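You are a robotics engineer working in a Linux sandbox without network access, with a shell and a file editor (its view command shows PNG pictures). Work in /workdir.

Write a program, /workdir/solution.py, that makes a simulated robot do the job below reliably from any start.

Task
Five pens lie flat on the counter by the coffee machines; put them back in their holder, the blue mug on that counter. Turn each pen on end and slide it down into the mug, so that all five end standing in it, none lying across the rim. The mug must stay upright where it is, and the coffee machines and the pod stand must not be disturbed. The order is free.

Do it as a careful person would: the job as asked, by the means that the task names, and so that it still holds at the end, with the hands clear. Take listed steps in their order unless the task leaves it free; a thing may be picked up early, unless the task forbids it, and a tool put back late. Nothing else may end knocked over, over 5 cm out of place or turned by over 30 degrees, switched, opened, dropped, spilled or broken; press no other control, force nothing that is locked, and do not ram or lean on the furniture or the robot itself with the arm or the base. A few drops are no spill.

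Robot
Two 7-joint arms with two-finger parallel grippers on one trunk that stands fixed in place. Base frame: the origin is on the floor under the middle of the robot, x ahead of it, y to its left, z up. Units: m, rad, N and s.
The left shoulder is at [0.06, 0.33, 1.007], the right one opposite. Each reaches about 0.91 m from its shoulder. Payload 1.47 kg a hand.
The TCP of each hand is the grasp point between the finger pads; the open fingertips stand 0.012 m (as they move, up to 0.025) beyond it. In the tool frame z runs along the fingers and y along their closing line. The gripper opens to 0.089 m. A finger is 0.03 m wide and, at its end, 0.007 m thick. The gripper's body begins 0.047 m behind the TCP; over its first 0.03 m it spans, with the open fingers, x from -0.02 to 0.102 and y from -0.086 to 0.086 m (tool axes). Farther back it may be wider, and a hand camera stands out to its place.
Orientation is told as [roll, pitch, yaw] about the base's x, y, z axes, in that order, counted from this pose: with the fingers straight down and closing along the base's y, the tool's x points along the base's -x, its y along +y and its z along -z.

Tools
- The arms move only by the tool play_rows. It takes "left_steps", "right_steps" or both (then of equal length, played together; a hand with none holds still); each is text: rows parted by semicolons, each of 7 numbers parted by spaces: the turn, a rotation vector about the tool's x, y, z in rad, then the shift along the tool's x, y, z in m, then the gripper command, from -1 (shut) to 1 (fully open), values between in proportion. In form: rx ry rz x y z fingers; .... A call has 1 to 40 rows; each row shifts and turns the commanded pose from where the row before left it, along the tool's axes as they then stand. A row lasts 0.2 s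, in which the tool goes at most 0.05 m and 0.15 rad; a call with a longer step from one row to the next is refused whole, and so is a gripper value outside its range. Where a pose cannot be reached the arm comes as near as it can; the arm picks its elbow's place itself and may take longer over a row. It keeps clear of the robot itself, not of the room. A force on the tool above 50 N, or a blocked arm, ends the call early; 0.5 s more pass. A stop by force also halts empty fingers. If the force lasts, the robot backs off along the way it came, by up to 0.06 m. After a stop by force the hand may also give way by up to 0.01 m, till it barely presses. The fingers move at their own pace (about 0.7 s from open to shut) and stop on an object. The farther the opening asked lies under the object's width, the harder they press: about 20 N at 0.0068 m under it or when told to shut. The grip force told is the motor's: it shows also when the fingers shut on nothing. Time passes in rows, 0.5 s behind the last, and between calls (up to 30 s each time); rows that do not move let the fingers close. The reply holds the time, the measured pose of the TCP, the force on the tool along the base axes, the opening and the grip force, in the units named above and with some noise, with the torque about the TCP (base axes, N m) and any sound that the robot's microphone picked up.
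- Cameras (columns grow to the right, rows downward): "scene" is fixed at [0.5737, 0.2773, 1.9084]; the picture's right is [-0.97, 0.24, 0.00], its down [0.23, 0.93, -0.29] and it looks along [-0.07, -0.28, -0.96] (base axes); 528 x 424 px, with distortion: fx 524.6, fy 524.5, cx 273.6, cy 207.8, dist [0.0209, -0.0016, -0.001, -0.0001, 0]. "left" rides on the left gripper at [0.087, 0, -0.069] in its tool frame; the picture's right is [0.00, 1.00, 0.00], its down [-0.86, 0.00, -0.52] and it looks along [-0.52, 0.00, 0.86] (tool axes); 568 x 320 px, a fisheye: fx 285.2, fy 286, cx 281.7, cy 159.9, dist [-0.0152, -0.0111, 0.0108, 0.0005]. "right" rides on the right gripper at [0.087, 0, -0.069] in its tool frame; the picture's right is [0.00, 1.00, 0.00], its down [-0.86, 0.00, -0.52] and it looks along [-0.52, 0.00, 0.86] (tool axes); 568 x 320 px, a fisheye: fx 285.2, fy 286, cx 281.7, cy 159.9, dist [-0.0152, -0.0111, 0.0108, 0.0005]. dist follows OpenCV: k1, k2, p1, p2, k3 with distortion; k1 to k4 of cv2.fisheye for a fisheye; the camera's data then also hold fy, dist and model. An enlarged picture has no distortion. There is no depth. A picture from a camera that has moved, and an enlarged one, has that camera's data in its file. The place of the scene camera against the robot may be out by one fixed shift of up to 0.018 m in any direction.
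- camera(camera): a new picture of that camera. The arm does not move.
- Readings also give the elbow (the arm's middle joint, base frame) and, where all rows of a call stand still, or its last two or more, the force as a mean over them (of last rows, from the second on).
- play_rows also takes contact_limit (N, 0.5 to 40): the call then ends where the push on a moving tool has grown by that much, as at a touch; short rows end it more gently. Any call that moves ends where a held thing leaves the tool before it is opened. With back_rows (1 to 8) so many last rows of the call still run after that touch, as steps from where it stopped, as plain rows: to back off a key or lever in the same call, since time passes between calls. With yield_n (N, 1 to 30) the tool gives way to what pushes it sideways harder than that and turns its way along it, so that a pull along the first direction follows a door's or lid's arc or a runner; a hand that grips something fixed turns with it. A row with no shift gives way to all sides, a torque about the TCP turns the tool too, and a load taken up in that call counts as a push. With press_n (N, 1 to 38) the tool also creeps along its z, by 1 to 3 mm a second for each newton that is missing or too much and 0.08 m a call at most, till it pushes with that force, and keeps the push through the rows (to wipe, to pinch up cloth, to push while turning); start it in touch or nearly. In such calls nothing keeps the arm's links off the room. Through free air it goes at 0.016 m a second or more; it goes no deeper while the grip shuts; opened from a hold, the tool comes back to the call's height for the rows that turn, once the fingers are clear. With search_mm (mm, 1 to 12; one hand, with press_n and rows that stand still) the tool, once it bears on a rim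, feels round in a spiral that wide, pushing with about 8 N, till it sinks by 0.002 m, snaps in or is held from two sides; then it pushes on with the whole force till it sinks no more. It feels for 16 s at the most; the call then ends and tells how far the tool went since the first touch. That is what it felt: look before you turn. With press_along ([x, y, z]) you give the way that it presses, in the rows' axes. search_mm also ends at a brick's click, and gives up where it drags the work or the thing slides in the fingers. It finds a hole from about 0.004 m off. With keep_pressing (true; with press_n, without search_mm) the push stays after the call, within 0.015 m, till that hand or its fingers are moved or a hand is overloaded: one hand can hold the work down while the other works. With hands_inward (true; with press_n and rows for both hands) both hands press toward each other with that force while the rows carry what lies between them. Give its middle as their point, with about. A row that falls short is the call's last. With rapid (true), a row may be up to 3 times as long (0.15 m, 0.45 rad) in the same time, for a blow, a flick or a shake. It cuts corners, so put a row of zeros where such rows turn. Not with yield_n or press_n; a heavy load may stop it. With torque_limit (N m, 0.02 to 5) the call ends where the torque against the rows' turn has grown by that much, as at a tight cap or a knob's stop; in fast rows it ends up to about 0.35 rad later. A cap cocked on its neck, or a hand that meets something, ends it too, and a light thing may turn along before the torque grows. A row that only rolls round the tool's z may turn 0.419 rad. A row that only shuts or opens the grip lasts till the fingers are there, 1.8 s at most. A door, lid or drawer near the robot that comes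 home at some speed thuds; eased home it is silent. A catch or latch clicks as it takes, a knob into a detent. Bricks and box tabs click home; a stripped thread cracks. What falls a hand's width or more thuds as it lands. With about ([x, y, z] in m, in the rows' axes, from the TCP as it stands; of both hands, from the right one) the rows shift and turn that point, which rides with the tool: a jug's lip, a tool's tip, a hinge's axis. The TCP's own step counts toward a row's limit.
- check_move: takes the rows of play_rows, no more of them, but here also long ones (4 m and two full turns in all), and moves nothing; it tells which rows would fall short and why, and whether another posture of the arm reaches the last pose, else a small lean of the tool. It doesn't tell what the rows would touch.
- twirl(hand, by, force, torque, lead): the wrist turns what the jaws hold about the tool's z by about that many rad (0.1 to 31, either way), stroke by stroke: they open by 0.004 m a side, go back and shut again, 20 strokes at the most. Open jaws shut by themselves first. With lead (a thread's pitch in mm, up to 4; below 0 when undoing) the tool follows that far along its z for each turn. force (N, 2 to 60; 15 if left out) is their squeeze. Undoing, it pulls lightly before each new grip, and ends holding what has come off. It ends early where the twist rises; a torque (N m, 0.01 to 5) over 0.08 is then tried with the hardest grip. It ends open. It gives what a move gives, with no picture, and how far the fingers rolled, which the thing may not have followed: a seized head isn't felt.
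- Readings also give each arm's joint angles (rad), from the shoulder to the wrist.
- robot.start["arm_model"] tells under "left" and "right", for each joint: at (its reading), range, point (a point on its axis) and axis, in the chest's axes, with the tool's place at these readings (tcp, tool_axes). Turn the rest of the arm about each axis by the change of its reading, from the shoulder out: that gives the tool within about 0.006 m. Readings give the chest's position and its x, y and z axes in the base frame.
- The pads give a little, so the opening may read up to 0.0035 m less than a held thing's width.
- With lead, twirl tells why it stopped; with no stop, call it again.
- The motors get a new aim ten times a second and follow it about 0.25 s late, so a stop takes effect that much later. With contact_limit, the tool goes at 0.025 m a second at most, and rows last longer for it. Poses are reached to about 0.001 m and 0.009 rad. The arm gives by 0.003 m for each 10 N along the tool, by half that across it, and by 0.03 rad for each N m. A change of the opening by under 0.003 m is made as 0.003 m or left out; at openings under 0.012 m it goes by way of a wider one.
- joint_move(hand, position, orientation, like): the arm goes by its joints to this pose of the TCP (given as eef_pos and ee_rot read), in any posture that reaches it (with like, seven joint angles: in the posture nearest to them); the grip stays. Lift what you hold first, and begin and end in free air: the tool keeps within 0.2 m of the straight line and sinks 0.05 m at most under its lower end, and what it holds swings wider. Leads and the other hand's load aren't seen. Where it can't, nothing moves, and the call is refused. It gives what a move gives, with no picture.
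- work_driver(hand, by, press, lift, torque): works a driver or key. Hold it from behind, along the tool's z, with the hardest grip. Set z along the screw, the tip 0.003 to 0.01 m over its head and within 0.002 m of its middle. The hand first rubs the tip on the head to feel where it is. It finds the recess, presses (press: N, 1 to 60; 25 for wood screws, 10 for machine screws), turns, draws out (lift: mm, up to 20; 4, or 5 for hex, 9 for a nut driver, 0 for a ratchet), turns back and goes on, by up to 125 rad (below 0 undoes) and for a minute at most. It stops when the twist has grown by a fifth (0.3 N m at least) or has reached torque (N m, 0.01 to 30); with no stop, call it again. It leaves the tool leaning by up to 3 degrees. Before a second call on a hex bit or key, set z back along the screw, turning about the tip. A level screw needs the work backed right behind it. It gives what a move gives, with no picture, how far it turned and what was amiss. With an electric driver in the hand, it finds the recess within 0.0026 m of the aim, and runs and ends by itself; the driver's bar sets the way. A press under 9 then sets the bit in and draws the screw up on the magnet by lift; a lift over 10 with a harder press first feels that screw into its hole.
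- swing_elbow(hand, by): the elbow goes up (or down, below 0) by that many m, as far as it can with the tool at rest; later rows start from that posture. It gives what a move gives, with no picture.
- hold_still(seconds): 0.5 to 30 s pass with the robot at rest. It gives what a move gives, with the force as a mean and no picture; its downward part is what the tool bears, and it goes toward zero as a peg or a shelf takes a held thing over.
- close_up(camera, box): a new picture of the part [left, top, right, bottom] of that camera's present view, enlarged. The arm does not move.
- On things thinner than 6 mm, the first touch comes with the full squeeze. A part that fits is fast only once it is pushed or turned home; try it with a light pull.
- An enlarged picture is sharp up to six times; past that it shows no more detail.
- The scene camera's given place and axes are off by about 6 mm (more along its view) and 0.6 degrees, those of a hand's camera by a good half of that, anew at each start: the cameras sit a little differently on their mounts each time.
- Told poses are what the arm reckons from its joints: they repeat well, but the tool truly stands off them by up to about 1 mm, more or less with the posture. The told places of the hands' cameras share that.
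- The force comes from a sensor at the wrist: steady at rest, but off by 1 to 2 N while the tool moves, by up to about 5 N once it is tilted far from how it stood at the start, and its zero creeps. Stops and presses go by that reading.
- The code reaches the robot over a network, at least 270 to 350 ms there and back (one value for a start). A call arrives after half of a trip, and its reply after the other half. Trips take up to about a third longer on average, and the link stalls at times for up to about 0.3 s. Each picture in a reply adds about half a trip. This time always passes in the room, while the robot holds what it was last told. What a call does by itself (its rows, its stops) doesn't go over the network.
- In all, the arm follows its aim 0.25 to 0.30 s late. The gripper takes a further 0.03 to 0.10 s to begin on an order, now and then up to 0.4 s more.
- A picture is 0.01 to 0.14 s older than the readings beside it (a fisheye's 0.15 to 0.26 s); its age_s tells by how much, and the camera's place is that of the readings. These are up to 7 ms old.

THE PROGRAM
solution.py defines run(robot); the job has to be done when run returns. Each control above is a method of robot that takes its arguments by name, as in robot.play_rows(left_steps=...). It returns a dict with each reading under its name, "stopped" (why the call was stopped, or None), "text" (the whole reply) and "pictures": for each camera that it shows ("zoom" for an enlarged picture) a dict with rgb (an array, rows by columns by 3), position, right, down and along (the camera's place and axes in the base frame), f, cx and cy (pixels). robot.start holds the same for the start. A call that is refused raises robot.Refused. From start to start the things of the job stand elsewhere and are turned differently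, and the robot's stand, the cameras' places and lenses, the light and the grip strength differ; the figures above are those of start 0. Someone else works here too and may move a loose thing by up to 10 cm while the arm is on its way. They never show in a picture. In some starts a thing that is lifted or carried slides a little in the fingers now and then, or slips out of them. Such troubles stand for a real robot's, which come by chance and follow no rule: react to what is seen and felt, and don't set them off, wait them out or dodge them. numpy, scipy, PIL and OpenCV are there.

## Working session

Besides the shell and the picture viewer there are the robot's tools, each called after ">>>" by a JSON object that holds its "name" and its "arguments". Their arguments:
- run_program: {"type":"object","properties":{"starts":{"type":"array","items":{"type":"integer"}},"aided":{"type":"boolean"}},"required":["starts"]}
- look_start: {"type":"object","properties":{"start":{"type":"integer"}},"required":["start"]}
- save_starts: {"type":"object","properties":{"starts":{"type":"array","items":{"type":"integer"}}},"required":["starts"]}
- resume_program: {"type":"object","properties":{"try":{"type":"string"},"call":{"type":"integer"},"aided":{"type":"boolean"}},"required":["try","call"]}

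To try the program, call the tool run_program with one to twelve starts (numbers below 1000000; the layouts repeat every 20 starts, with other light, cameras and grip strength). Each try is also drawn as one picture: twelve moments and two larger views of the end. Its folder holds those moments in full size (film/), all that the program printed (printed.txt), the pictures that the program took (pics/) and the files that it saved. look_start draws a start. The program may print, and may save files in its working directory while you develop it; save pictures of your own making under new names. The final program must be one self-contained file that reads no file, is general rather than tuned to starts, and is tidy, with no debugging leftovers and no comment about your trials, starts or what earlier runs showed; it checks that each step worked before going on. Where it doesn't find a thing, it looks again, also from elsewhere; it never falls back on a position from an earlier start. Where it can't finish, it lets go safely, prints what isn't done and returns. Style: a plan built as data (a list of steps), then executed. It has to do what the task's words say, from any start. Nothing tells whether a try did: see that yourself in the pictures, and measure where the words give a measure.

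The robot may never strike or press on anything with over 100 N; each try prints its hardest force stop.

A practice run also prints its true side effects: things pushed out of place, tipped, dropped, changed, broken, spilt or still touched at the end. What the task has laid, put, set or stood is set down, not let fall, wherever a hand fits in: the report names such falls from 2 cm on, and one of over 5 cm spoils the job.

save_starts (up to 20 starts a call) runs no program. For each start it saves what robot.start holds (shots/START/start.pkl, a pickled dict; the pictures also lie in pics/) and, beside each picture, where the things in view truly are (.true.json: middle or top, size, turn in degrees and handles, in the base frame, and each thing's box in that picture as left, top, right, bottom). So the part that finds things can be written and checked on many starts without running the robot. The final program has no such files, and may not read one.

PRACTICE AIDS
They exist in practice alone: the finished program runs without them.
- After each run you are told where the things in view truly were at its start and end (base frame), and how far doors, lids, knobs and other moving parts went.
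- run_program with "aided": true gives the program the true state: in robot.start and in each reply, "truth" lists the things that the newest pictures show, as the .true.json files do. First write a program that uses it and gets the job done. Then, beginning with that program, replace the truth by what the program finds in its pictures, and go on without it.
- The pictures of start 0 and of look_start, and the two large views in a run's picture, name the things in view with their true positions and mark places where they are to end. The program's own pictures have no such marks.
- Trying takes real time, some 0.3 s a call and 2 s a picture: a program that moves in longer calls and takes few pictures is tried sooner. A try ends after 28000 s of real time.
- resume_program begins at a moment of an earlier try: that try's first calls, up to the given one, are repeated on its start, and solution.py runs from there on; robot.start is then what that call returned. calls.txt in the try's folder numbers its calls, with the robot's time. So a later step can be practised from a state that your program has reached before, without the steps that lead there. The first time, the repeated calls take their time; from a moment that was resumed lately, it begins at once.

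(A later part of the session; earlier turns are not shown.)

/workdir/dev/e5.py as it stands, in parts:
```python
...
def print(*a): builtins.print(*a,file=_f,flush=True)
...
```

```bash
cd /workdir; for s in 2 11; do echo "== $s"; grep -v "^   [TM]" runs/009_start$s/log.txt | cut -c1-260 | sed -n 1,75p | tail -38; done
```

```text
== 2
play left [0.608 0.086 1.197] [ 0.698 -0.094 -0.211  1.827 -0.4    0.679 -2.609] 0.0096 None
INHAND over [-0.0004  0.0004  0.0002] 179 -90.0 0.0096
play left [0.606 0.086 1.114] [ 0.665 -0.079 -0.209  2.039 -0.499  0.461 -2.494] 0.0096 None
INHAND entered [ 0.0001  0.0007 -0.0005] 179 -90.0 0.0096
play left [0.607 0.088 1.045] [ 0.625 -0.014 -0.209  2.15  -0.667  0.29  -2.323] 0.0096 stopped in row 16 (left hand): the force on the tool changed by as much as was asked; the commanded pose now l
FOOT [0.63077256 0.08371197 0.91625435]
play left [0.611 0.103 1.046] [ 0.621 -0.028 -0.243  2.194 -0.307  0.213 -2.609] 0.0096 None
play left [0.557 0.119 1.202] [ 0.648 -0.305 -0.19   2.019 -0.26   0.667 -2.676] 0.0205 None
play left [0.55 0.22 1.17] [ 0.632 -0.466 -0.363  2.227 -0.218  0.585 -2.889] 0.0277 None
swing left [0.55 0.22 1.17] [ 0.264 -0.44  -0.03   2.241 -0.099  0.557  0.12 ] None
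SURVEY [('blu', 0.653, 0.071, 0.985, -91.0, 167), ('blu', 0.608, 0.07, 0.958, -178.0, 0), ('bla', 0.636, 0.096, 0.986, -89.0, 170), ('red', 0.685, 0.17, 0.915, 90.0, 90), ('blu', 0.575, -0.108, 0.915, -90.0, 90), ('bla', 0.575, -0.168, 0.915, -90.0, 90)]
check left every row is in reach
play left [ 0.524 -0.101  1.101] [ 0.248  0.225  0.757  1.677 -0.955  1.004  1.398] 0.0264 None
SETBACK the left arm fell short pen 2
play left [0.547 0.21  1.175] [ 0.115 -0.433  0.155  2.204 -0.232  0.618  0.421] 0.0277 None
swing left [0.55 0.22 1.17] [ 0.244 -0.438 -0.01   2.239 -0.093  0.56   0.115] None
SURVEY [('blu', 0.653, 0.071, 0.985, -91.0, 167), ('blu', 0.608, 0.07, 0.958, -178.0, 0), ('bla', 0.636, 0.096, 0.986, -89.0, 170), ('red', 0.685, 0.17, 0.915, 90.0, 90), ('blu', 0.575, -0.108, 0.915, -90.0, 90), ('bla', 0.575, -0.168, 0.915, -90.0, 90)]
check left every row is in reach
play left [ 0.524 -0.1    1.104] [ 0.225  0.222  0.778  1.682 -0.96   0.997  1.403] 0.0261 None
SETBACK the left arm fell short pen 2
play left [0.546 0.21  1.174] [ 0.108 -0.438  0.161  2.215 -0.216  0.604  0.408] 0.0277 None
swing left [0.55 0.22 1.17] [ 0.239 -0.44  -0.007  2.246 -0.075  0.55   0.105] None
SURVEY [('blu', 0.653, 0.071, 0.985, -91.0, 167), ('blu', 0.608, 0.07, 0.958, -178.0, 0), ('bla', 0.636, 0.096, 0.986, -89.0, 170), ('red', 0.685, 0.17, 0.915, 90.0, 90), ('blu', 0.575, -0.108, 0.915, -90.0, 90), ('bla', 0.575, -0.168, 0.915, -90.0, 90)]
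check left every row is in reach
play left [ 0.524 -0.1    1.101] [ 0.257  0.225  0.745  1.676 -0.946  1.007  1.386] 0.0264 None
SETBACK the left arm fell short pen 2
play left [0.544 0.211 1.174] [ 0.124 -0.44   0.148  2.213 -0.239  0.62   0.424] 0.0277 None
swing left [0.55  0.22  1.171] [ 0.257 -0.438 -0.023  2.238 -0.093  0.564  0.119] None
SURVEY [('blu', 0.653, 0.071, 0.985, -91.0, 167), ('blu', 0.608, 0.07, 0.958, -178.0, 0), ('bla', 0.636, 0.096, 0.986, -89.0, 170), ('red', 0.685, 0.17, 0.915, 90.0, 90), ('blu', 0.575, -0.108, 0.915, -90.0, 90), ('bla', 0.575, -0.168, 0.915, -90.0, 90)]
check left every row is in reach
play left [ 0.525 -0.1    1.1  ] [ 0.232  0.227  0.773  1.682 -0.965  0.998  1.4  ] 0.0264 None
SETBACK the left arm fell short pen 2
play left [0.542 0.212 1.174] [ 0.115 -0.452  0.154  2.227 -0.23   0.604  0.414] 0.0277 None
swing left [0.55 0.22 1.17] [ 0.248 -0.438 -0.014  2.239 -0.089  0.559  0.113] None
SURVEY [('blu', 0.653, 0.071, 0.985, -91.0, 167), ('blu', 0.608, 0.07, 0.958, -178.0, 0), ('bla', 0.636, 0.096, 0.986, -89.0, 170), ('red', 0.685, 0.17, 0.915, 90.0, 90), ('blu', 0.575, -0.108, 0.915, -90.0, 90), ('bla', 0.575, -0.168, 0.915, -90.0, 90)]
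check left every row is in reach
play left [ 0.525 -0.101  1.103] [ 0.227  0.229  0.778  1.676 -0.963  1.004  1.403] 0.0264 None
SETBACK the left arm fell short pen 2
== 11
INHAND over [-0.0002  0.0012  0.0004] 179 -94.0 0.0097
play left [0.617 0.039 1.115] [ 0.709  0.019 -0.199  1.932 -0.436  0.457 -2.553] 0.0097 None
INHAND entered [-0.0002  0.0012  0.0007] 179 -95.0 0.0097
play left [0.616 0.037 1.045] [ 0.696  0.082 -0.215  2.046 -0.607  0.293 -2.365] 0.0097 stopped in row 16 (left hand): the force on the tool changed by as much as was asked; the commanded pose now l
FOOT [0.63968113 0.03178296 0.91595319]
play left [0.62  0.052 1.045] [ 0.623  0.066 -0.175  2.096 -0.279  0.206 -2.62 ] 0.0097 None
play left [0.567 0.071 1.202] [ 0.637 -0.208 -0.126  1.943 -0.216  0.635 -2.698] 0.0205 None
play left [0.55 0.22 1.17] [ 0.721 -0.489 -0.449  2.234 -0.216  0.574 -2.957] 0.0275 None
swing left [0.549 0.22  1.17 ] [ 0.272 -0.44  -0.035  2.243 -0.11   0.557  0.134] None
SURVEY [('blu', 0.66, 0.019, 0.985, -94.0, 168), ('blu', 0.634, 0.0, 0.958, -90.0, 0), ('bla', 0.645, 0.044, 0.986, -93.0, 170), ('red', 0.685, 0.12, 0.915, 90.0, 90), ('blu', 0.575, -0.158, 0.915, -90.0, 90), ('bla', 0.575, -0.218, 0.915, -90.0, 90)]
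check left every row is in reach
play left [ 0.524 -0.151  1.102] [ 0.433  0.393  0.707  1.47  -1.042  1.136  1.428] 0.026 None
SETBACK the left arm fell short pen 2
play left [0.548 0.212 1.174] [ 0.145 -0.429  0.127  2.204 -0.251  0.618  0.426] 0.0275 None
swing left [0.55 0.22 1.17] [ 0.276 -0.438 -0.038  2.239 -0.105  0.56   0.126] None
SURVEY [('blu', 0.66, 0.019, 0.985, -94.0, 168), ('blu', 0.634, 0.0, 0.958, -90.0, 0), ('bla', 0.645, 0.044, 0.986, -93.0, 170), ('red', 0.685, 0.12, 0.915, 90.0, 90), ('blu', 0.575, -0.158, 0.915, -90.0, 90), ('bla', 0.575, -0.218, 0.915, -90.0, 90)]
check left every row is in reach
play left [ 0.524 -0.15   1.101] [ 0.429  0.393  0.709  1.475 -1.049  1.134  1.438] 0.026 None
SETBACK the left arm fell short pen 2
play left [0.548 0.212 1.175] [ 0.145 -0.431  0.127  2.206 -0.257  0.614  0.436] 0.0275 None
swing left [0.55 0.22 1.17] [ 0.271 -0.44  -0.033  2.243 -0.117  0.553  0.136] None
SURVEY [('blu', 0.66, 0.019, 0.985, -94.0, 168), ('blu', 0.634, 0.0, 0.958, -90.0, 0), ('bla', 0.645, 0.044, 0.986, -93.0, 170), ('red', 0.685, 0.12, 0.915, 90.0, 90), ('blu', 0.575, -0.158, 0.915, -90.0, 90), ('bla', 0.575, -0.218, 0.915, -90.0, 90)]
check left every row is in reach
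play left [ 0.524 -0.151  1.103] [ 0.435  0.389  0.703  1.47  -1.038  1.133  1.429] 0.026 None
SETBACK the left arm fell short pen 2
play left [0.548 0.212 1.173] [ 0.148 -0.428  0.122  2.21  -0.253  0.611  0.431] 0.0275 None
swing left [0.55 0.22 1.17] [ 0.279 -0.438 -0.042  2.239 -0.11   0.559  0.126] None
SURVEY [('blu', 0.66, 0.019, 0.985, -94.0, 168), ('blu', 0.634, 0.0, 0.958, -90.0, 0), ('bla', 0.645, 0.044, 0.986, -93.0, 170), ('red', 0.685, 0.12, 0.915, 90.0, 90), ('blu', 0.575, -0.158, 0.915, -90.0, 90), ('bla', 0.575, -0.218, 0.915, -90.0, 90)]
check left every row is in reach
play left [ 0.525 -0.151  1.102] [ 0.438  0.393  0.7    1.468 -1.047  1.134  1.435] 0.026 None
SETBACK the left arm fell short pen 2
play left [0.546 0.211 1.173] [ 0.155 -0.436  0.12   2.217 -0.265  0.609  0.445] 0.0275 None
swing left [0.55 0.22 1.17] [ 0.286 -0.436 -0.049  2.238 -0.12   0.56   0.133] None
SURVEY [('blu', 0.66, 0.019, 0.985, -94.0, 168), ('blu', 0.634, 0.0, 0.958, -90.0, 0), ('bla', 0.645, 0.044, 0.986, -93.0, 170), ('red', 0.685, 0.12, 0.915, 90.0, 90), ('blu', 0.575, -0.158, 0.915, -90.0, 90), ('bla', 0.575, -0.218, 0.915, -90.0, 90)]
check left every row is in reach
play left [ 0.525 -0.151  1.104] [ 0.443  0.387  0.688  1.466 -1.028  1.129  1.424] 0.026 None
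SETBACK the left arm fell short pen 2
play left [0.545 0.211 1.174] [ 0.127 -0.436  0.145  2.21  -0.23   0.618  0.417] 0.0275 None
```

```bash
cd /workdir; for s in 4 12; do echo "== $s"; grep -E "^(FOOT|INHAND|SURVEY|SETBACK|MOVED)" runs/009_start$s/log.txt | cut -c1-330; done
```

```text
== 4
SURVEY [('blu', 0.685, 0.19, 0.915, 90.0, 90), ('blu', 0.623, -0.038, 0.958, 61.0, 0), ('bla', 0.685, 0.13, 0.915, 90.0, 90), ('red', 0.685, 0.07, 0.915, 90.0, 90), ('blu', 0.575, -0.208, 0.915, -90.0, 90), ('bla', 0.575, -0.268, 0.915, -90.0, 90)]
INHAND gripped [-0.0004 -0.0002  0.0004] 90 90.0 0.0095
INHAND lifted [-0.0008 -0.0011  0.0002] 89 70.0 0.0095
INHAND over [ 0.0002 -0.0001 -0.0002] 180 -101.0 0.0095
INHAND entered [ 0.     -0.0003 -0.    ] 180 -101.0 0.0095
FOOT [ 0.62656252 -0.05512811  0.91760488]
SURVEY [('blu', 0.64, -0.054, 0.985, -101.0, 168), ('blu', 0.623, -0.038, 0.958, 61.0, 0), ('bla', 0.685, 0.13, 0.915, 90.0, 90), ('red', 0.685, 0.07, 0.915, 90.0, 90), ('blu', 0.575, -0.208, 0.915, -90.0, 90), ('bla', 0.575, -0.268, 0.915, -90.0, 90)]
INHAND gripped [-0.0004  0.0003  0.0004] 90 90.0 0.0095
INHAND lifted [-0.0006  0.0004  0.0002] 90 70.0 0.0095
INHAND over [ 0.0005 -0.0003  0.0004] 179 -101.0 0.0095
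INHAND entered [-0.0004 -0.0002  0.0001] 179 -101.0 0.0095
FOOT [ 0.61848932 -0.04251681  0.91635348]
SURVEY [('blu', 0.64, -0.054, 0.985, -101.0, 168), ('blu', 0.623, -0.038, 0.958, 61.0, 0), ('bla', 0.619, -0.028, 0.986, -101.0, 169), ('red', 0.685, 0.07, 0.915, 90.0, 90), ('blu', 0.575, -0.208, 0.915, -90.0, 90), ('bla', 0.575, -0.268, 0.915, -90.0, 90)]
MOVED low [('blu', 0.64, -0.054, 0.985, -101.0, 168), ('blu', 0.623, -0.038, 0.958, 61.0, 0), ('bla', 0.619, -0.028, 0.986, -101.0, 169), ('red', 0.701, 0.129, 0.915, -72.0, 90), ('blu', 0.575, -0.208, 0.915, -90.0, 90), ('bla', 0.575, -0.268, 0.915, -90.0, 90)]
SETBACK moved pen 2
SURVEY [('blu', 0.64, -0.054, 0.985, -101.0, 168), ('blu', 0.623, -0.038, 0.958, 61.0, 0), ('bla', 0.619, -0.028, 0.986, -101.0, 169), ('red', 0.701, 0.129, 0.915, -72.0, 90), ('blu', 0.575, -0.208, 0.915, -90.0, 90), ('bla', 0.575, -0.268, 0.915, -90.0, 90)]
INHAND gripped [-0.0004 -0.0004  0.0004] 90 -72.0 0.0095
INHAND lifted [-0.0022  0.      0.0017] 93 -110.0 0.0095
INHAND over [-0.0035 -0.0004  0.0036] 175 62.0 0.0095
INHAND entered [-0.0037  0.0002  0.0031] 175 62.0 0.0095
FOOT [ 0.61843729 -0.06758132  0.91578554]
SURVEY [('blu', 0.64, -0.054, 0.985, -101.0, 168), ('blu', 0.623, -0.038, 0.958, 61.0, 0), ('bla', 0.619, -0.028, 0.986, -101.0, 169), ('red', 0.616, -0.043, 0.977, 77.0, 146), ('blu', 0.575, -0.208, 0.915, -90.0, 90), ('bla', 0.575, -0.268, 0.915, -90.0, 90)]
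INHAND gripped [-0.0004  0.0003  0.0004] 90 -90.0 0.0109
INHAND lifted [ 0.      0.0004 -0.0004] 90 -79.0 0.0109
INHAND over [-0.0002  0.0003  0.0005] 0 92.0 0.0109
INHAND entered [-0.0001  0.0003  0.0006] 0 92.0 0.0109
FOOT [ 0.60447706 -0.04758848  0.9163238 ]
SURVEY [('blu', 0.64, -0.054, 0.985, -101.0, 168), ('blu', 0.623, -0.038, 0.958, 61.0, 0), ('bla', 0.619, -0.028, 0.986, -101.0, 169), ('red', 0.616, -0.043, 0.977, 77.0, 146), ('blu', 0.575, -0.208, 0.915, -90.0, 90), ('bla', 0.59, -0.043, 0.985, 90.0, 11)]
INHAND gripped [-0.0004  0.0003  0.0004] 90 -90.0 0.0109
INHAND lifted [-0.001   0.0005  0.0004] 87 -79.0 0.0109
INHAND over [-0.0003 -0.0004  0.0032] 3 92.0 0.0109
INHAND entered [-0.0008 -0.0002  0.0025] 3 92.0 0.0109
FOOT [ 0.60326973 -0.06394461  0.91802994]
SURVEY [('blu', 0.64, -0.054, 0.985, -101.0, 168), ('blu', 0.623, -0.038, 0.958, 61.0, 0), ('bla', 0.619, -0.028, 0.985, -101.0, 169), ('red', 0.616, -0.043, 0.977, 77.0, 146), ('blu', 0.593, -0.07, 0.985, 93.0, 13), ('bla', 0.59, -0.043, 0.985, 90.0, 11)]
== 12
SURVEY [('blu', 0.685, 0.19, 0.915, 90.0, 90), ('blu', 0.697, -0.062, 0.958, 89.0, 0), ('bla', 0.685, 0.13, 0.915, 90.0, 90), ('red', 0.685, 0.07, 0.915, 90.0, 90), ('blu', 0.575, -0.208, 0.915, -90.0, 90), ('bla', 0.575, -0.268, 0.915, -90.0, 90)]
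INHAND gripped [-0.0004 -0.0001  0.0004] 90 90.0 0.0096
INHAND lifted [-0.0005 -0.0002  0.0009] 92 72.0 0.0096
INHAND over [-0.0016 -0.0007  0.003 ] 176 -99.0 0.0096
INHAND entered [-0.0026 -0.0002  0.0042] 177 -99.0 0.0096
FOOT [ 0.71025588 -0.08174675  0.91600497]
SURVEY [('blu', 0.725, -0.08, 0.986, -99.0, 173), ('blu', 0.697, -0.062, 0.958, 89.0, 0), ('bla', 0.685, 0.13, 0.915, 90.0, 90), ('red', 0.685, 0.07, 0.915, 90.0, 90), ('blu', 0.575, -0.208, 0.915, -90.0, 90), ('bla', 0.575, -0.268, 0.915, -90.0, 90)]
INHAND gripped [-0.0004  0.0004  0.0004] 90 90.0 0.0096
INHAND lifted [ 0.0006  0.0006 -0.0001] 90 71.0 0.0096
INHAND over [-0.0007  0.0002  0.0005] 180 -99.0 0.0096
INHAND entered [-0.0005 -0.0005  0.0001] 180 -99.0 0.0096
FOOT [ 0.70111673 -0.0691148   0.91598498]
SURVEY [('blu', 0.697, -0.069, 0.977, -115.0, 147), ('blu', 0.697, -0.061, 0.958, 89.0, 0), ('bla', 0.682, -0.06, 0.985, -100.0, 166), ('red', 0.685, 0.07, 0.915, 90.0, 90), ('blu', 0.575, -0.208, 0.915, -90.0, 90), ('bla', 0.575, -0.268, 0.915, -90.0, 90)]
INHAND gripped [-0.0004  0.0002  0.0004] 90 90.0 0.0096
INHAND lifted [-0.0021  0.001   0.002 ] 92 73.0 0.0096
INHAND over [-0.0023 -0.      0.0014] 178 -99.0 0.0096
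INHAND entered [-0.0024 -0.0001  0.0017] 178 -99.0 0.0096
FOOT [ 0.70210289 -0.09231541  0.91600537]
SURVEY [('blu', 0.697, -0.069, 0.977, -115.0, 146), ('blu', 0.697, -0.061, 0.958, 89.0, 0), ('bla', 0.682, -0.06, 0.985, -100.0, 166), ('red', 0.708, -0.106, 0.986, -100.0, 171), ('blu', 0.575, -0.208, 0.915, -90.0, 90), ('bla', 0.575, -0.268, 0.915, -90.0, 90)]
INHAND gripped [-0.0004  0.0002  0.0004] 90 -90.0 0.0109
INHAND lifted [-0.0003 -0.0008 -0.0003] 90 -84.0 0.0109
INHAND over [-0.0009  0.0006 -0.0003] 1 87.0 0.0109
INHAND entered [-0.0022  0.0006 -0.0006] 1 88.0 0.0109
FOOT [ 0.68570807 -0.0731017   0.91470505]
SURVEY [('blu', 0.698, -0.07, 0.977, -114.0, 146), ('blu', 0.697, -0.061, 0.958, 89.0, 0), ('bla', 0.692, -0.054, 0.985, -92.0, 168), ('red', 0.708, -0.105, 0.986, -100.0, 171), ('blu', 0.575, -0.208, 0.915, -90.0, 90), ('bla', 0.674, -0.066, 0.985, 85.0, 10)]
INHAND gripped [-0.0004  0.0008  0.0004] 90 -91.0 0.0109
INHAND lifted [-0.0014 -0.0003  0.0005] 87 -84.0 0.0109
INHAND over [-0.0022  0.0016  0.0021] 3 88.0 0.0109
INHAND entered [-0.0021  0.0006  0.0015] 3 88.0 0.0109
FOOT [ 0.68658734 -0.08753832  0.95300285]
SURVEY [('blu', 0.704, -0.073, 0.976, -111.0, 146), ('blu', 0.697, -0.061, 0.958, 89.0, 0), ('bla', 0.682, -0.061, 0.984, -96.0, 163), ('red', 0.708, -0.105, 0.986, -100.0, 171), ('blu', 0.694, -0.068, 0.977, 90.0, 33), ('bla', 0.674, -0.067, 0.985, 85.0, 11)]
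```

```bash
cd /workdir; cat > dev/data.py <<'E'
import pickle, glob, cv2, numpy as np
def load(run):
    D=pickle.load(open(f'/workdir/runs/{run}/data.pkl','rb'))
    for d in D: d['pic']['rgb']=cv2.imdecode(d['pic']['rgb'],1)
    return D
RUNS=['007_start1']+[f'009_start{k}' for k in (2,4,9,11,12,15)]
def mont(ims,cols,w,path='/workdir/m0.png'):
    ims=[cv2.resize(i,(w,int(i.shape[0]*w/i.shape[1])),interpolation=cv2.INTER_AREA if i.shape[1]>w else cv2.INTER_LINEAR) for i in ims]
    ims=[i if i.ndim==3 else np.dstack([i]*3) for i in ims]
    h=max(i.shape[0] for i in ims); rows=-(-len(ims)//cols); M=np.zeros((rows*h,cols*w,3),np.uint8)
    for k,i in enumerate(ims): M[k//cols*h:k//cols*h+i.shape[0],k%cols*w:(k%cols+1)*w]=i
    cv2.imwrite(path,M[:,:,::-1])
E
cd dev; python3 -c "
from data import *
D=load('009_start4')
print([(i,d['tag'],d['cam']) for i,d in enumerate(D[:14])]); print({k:(v if k!='rgb' else v.shape) for k,v in D[1]['pic'].items()})
mont([d['pic']['rgb'] for d in D[:12]],3,568)
"
```

```text
[(0, 'survey', 'scene'), (1, 'survey', 'left'), (2, 'survey', 'right'), (3, 'hover', 'left'), (4, 'low', 'left'), (5, 'gripped', 'left'), (6, 'lifted', 'left'), (7, 'over', 'left'), (8, 'watch', 'right'), (9, 'entered', 'left'), (10, 'after', 'left'), (11, 'after', 'right'), (12, 'survey', 'scene'), (13, 'hover', 'left')]
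{'position': array([0.5625, 0.2178, 1.2798]), 'right': array([-0.1752, -0.9845,  0.002 ]), 'down': array([-0.9551,  0.1695, -0.2429]), 'along': array([ 0.2389, -0.0444, -0.97  ]), 'f': 285.2, 'cx': 281.7, 'cy': 159.9, 'fy': 286.0, 'dist': array([-0.0152, -0.0111,  0.0108,  0.0005]), 'model': 'fisheye', 'age_s': 0.179, 'rgb': (320, 568, 3)}
```

View /workdir/m0.png

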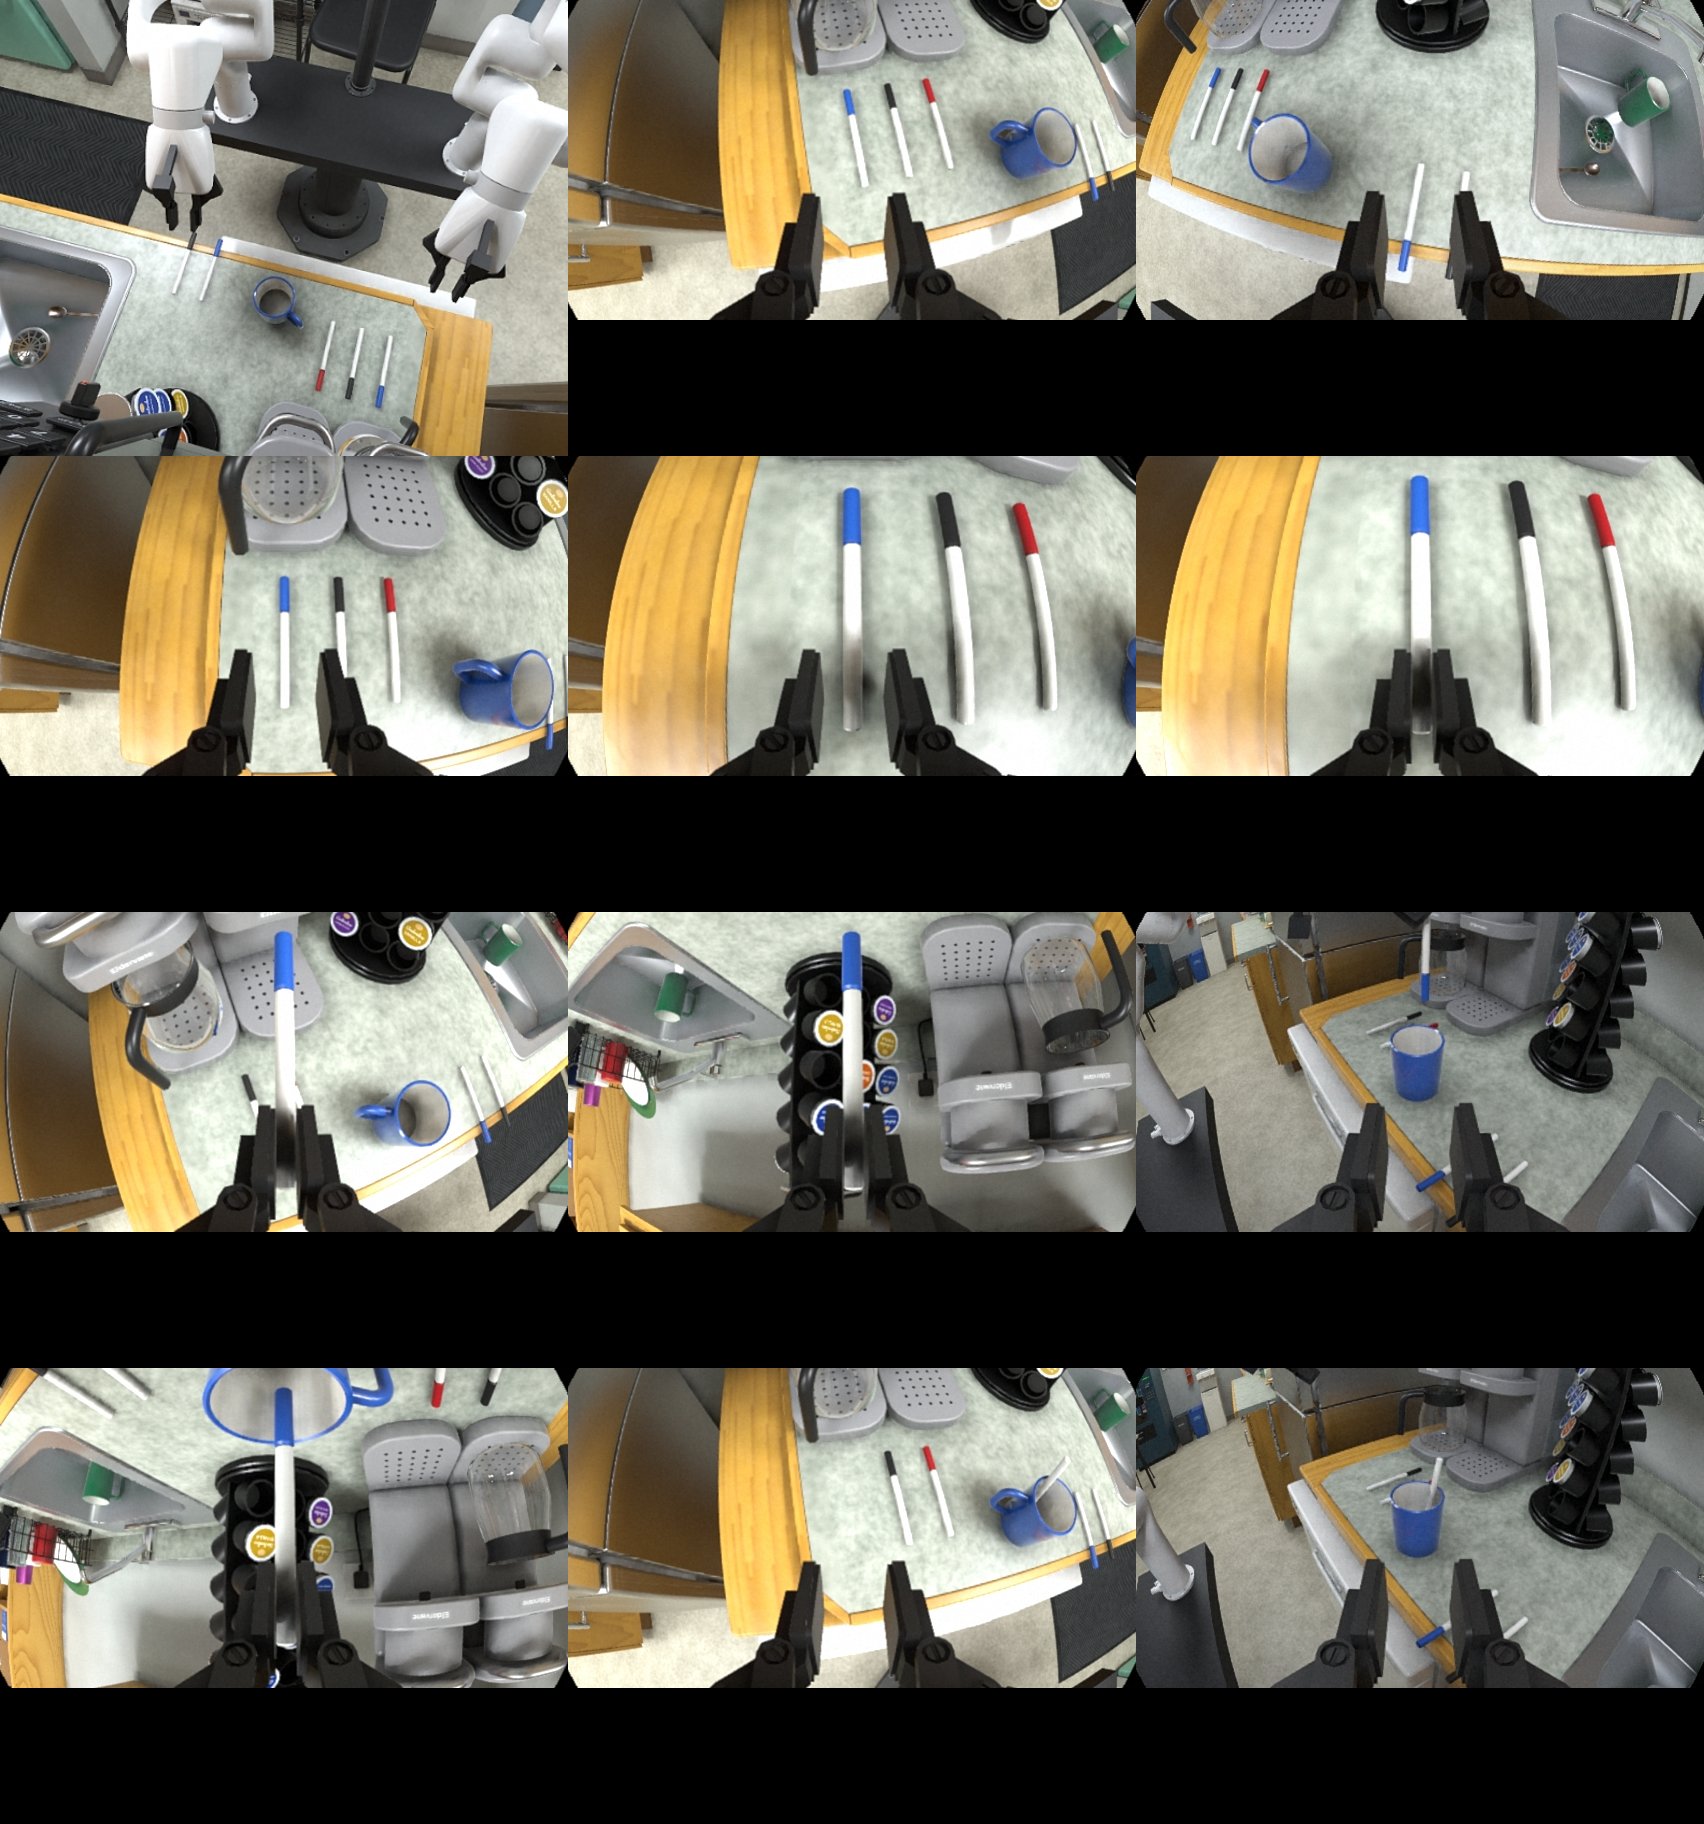

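```bash
cd /workdir/dev; python3 -c "
from data import *
ims=[]
for r in RUNS:
    D=load(r)
    ims+= [D[1]['pic']['rgb'],D[2]['pic']['rgb']]
    o=[d for d in D if d['tag']=='over']
    ims.append(o[-1]['pic']['rgb'])
mont(ims,3,568)
print(D[0]['truth'][:30])
"
```

```text
[{'name': 'blue pen', 'centre': [0.685, 0.24, 0.915], 'size': [0.011, 0.011, 0.14], 'yaw': 90.0, 'tilt': 90, 'foot_top_z': [0.908, 0.922]}, {'name': 'blue mug', 'centre': [0.706, 0.018, 0.958], 'size': [0.117, 0.078, 0.095], 'yaw': 66.0, 'tilt': 0, 'foot_top_z': [0.91, 1.005], 'handles': [[0.726, 0.065, 0.964]]}, {'name': 'black pen', 'centre': [0.685, 0.18, 0.915], 'size': [0.011, 0.011, 0.14], 'yaw': 90.0, 'tilt': 90, 'foot_top_z': [0.908, 0.922]}, {'name': 'red pen', 'centre': [0.685, 0.12, 0.915], 'size': [0.011, 0.011, 0.14], 'yaw': 90.0, 'tilt': 90, 'foot_top_z': [0.908, 0.922]}, {'name': 'blue pen', 'centre': [0.575, -0.158, 0.915], 'size': [0.011, 0.011, 0.14], 'yaw': -90.0, 'tilt': 90, 'foot_top_z': [0.908, 0.922]}, {'name': 'black pen', 'centre': [0.575, -0.218, 0.915], 'size': [0.011, 0.011, 0.14], 'yaw': -90.0, 'tilt': 90, 'foot_top_z': [0.908, 0.922]}, {'name': 'morning roast coffee pod', 'centre': [0.848, -0.127, 1.147], 'size': [0.05, 0.05, 0.044], 'yaw': -149.0, 'tilt': 67, 'foot_top_z': [1.115, 1.178]}, {'name': 'morning roast coffee pod', 'centre': [0.848, -0.127, 1.208], 'size': [0.05, 0.05, 0.044], 'yaw': -148.0, 'tilt': 67, 'foot_top_z': [1.176, 1.24]}, {'name': 'glass carafe', 'centre': [0.838, 0.249, 1.008], 'size': [0.177, 0.117, 0.143], 'yaw': 155.0, 'tilt': 0, 'foot_top_z': [0.936, 1.079], 'handles': [[0.77, 0.281, 1.016]]}, {'name': 'vanilla coffee pod', 'centre': [0.848, -0.127, 1.024], 'size': [0.05, 0.05, 0.044], 'yaw': -148.0, 'tilt': 67, 'foot_top_z': [0.992, 1.055]},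 {'name': 'caramel coffee pod', 'centre': [0.894, -0.097, 1.085], 'size': [0.05, 0.05, 0.044], 'yaw': -148.0, 'tilt': 67, 'foot_top_z': [1.053, 1.117]}, {'name': 'dishwasher cancel key', 'centre': [0.474, 0.064, 0.826], 'handles': [[0.473, 0.064, 0.826]], 'moves': 'slides', 'axis': [1.0, 0.0, 0.0], 'now': -0.0, 'shut_open': [0.0, 0.002]}, {'name': 'pod carousel rack', 'centre': [0.915, -0.13, 1.084], 'handles': [[0.915, -0.13, 1.275]], 'moves': 'turns', 'axis': [0.0, 0.0, 1.0], 'pivot': [0.915, -0.13, 0.909], 'now': -0.0, 'shut_open': [0.0, 360.0]}, {'name': 'dishwasher start key', 'centre': [0.474, -0.006, 0.826], 'handles': [[0.472, -0.006, 0.826]], 'moves': 'slides', 'axis': [1.0, 0.0, 0.0], 'now': -0.0, 'shut_open': [0.0, 0.002]}, {'name': 'morning roast coffee pod', 'centre': [0.941, -0.068, 1.085], 'size': [0.05, 0.05, 0.044], 'yaw': -148.0, 'tilt': 67, 'foot_top_z': [1.053, 1.117]}, {'name': 'carafe brewer', 'centre': [0.962, 0.237, 1.055], 'size': [0.145, 0.35, 0.29], 'yaw': -90.0, 'tilt': 0, 'foot_top_z': [0.91, 1.2]}]
```

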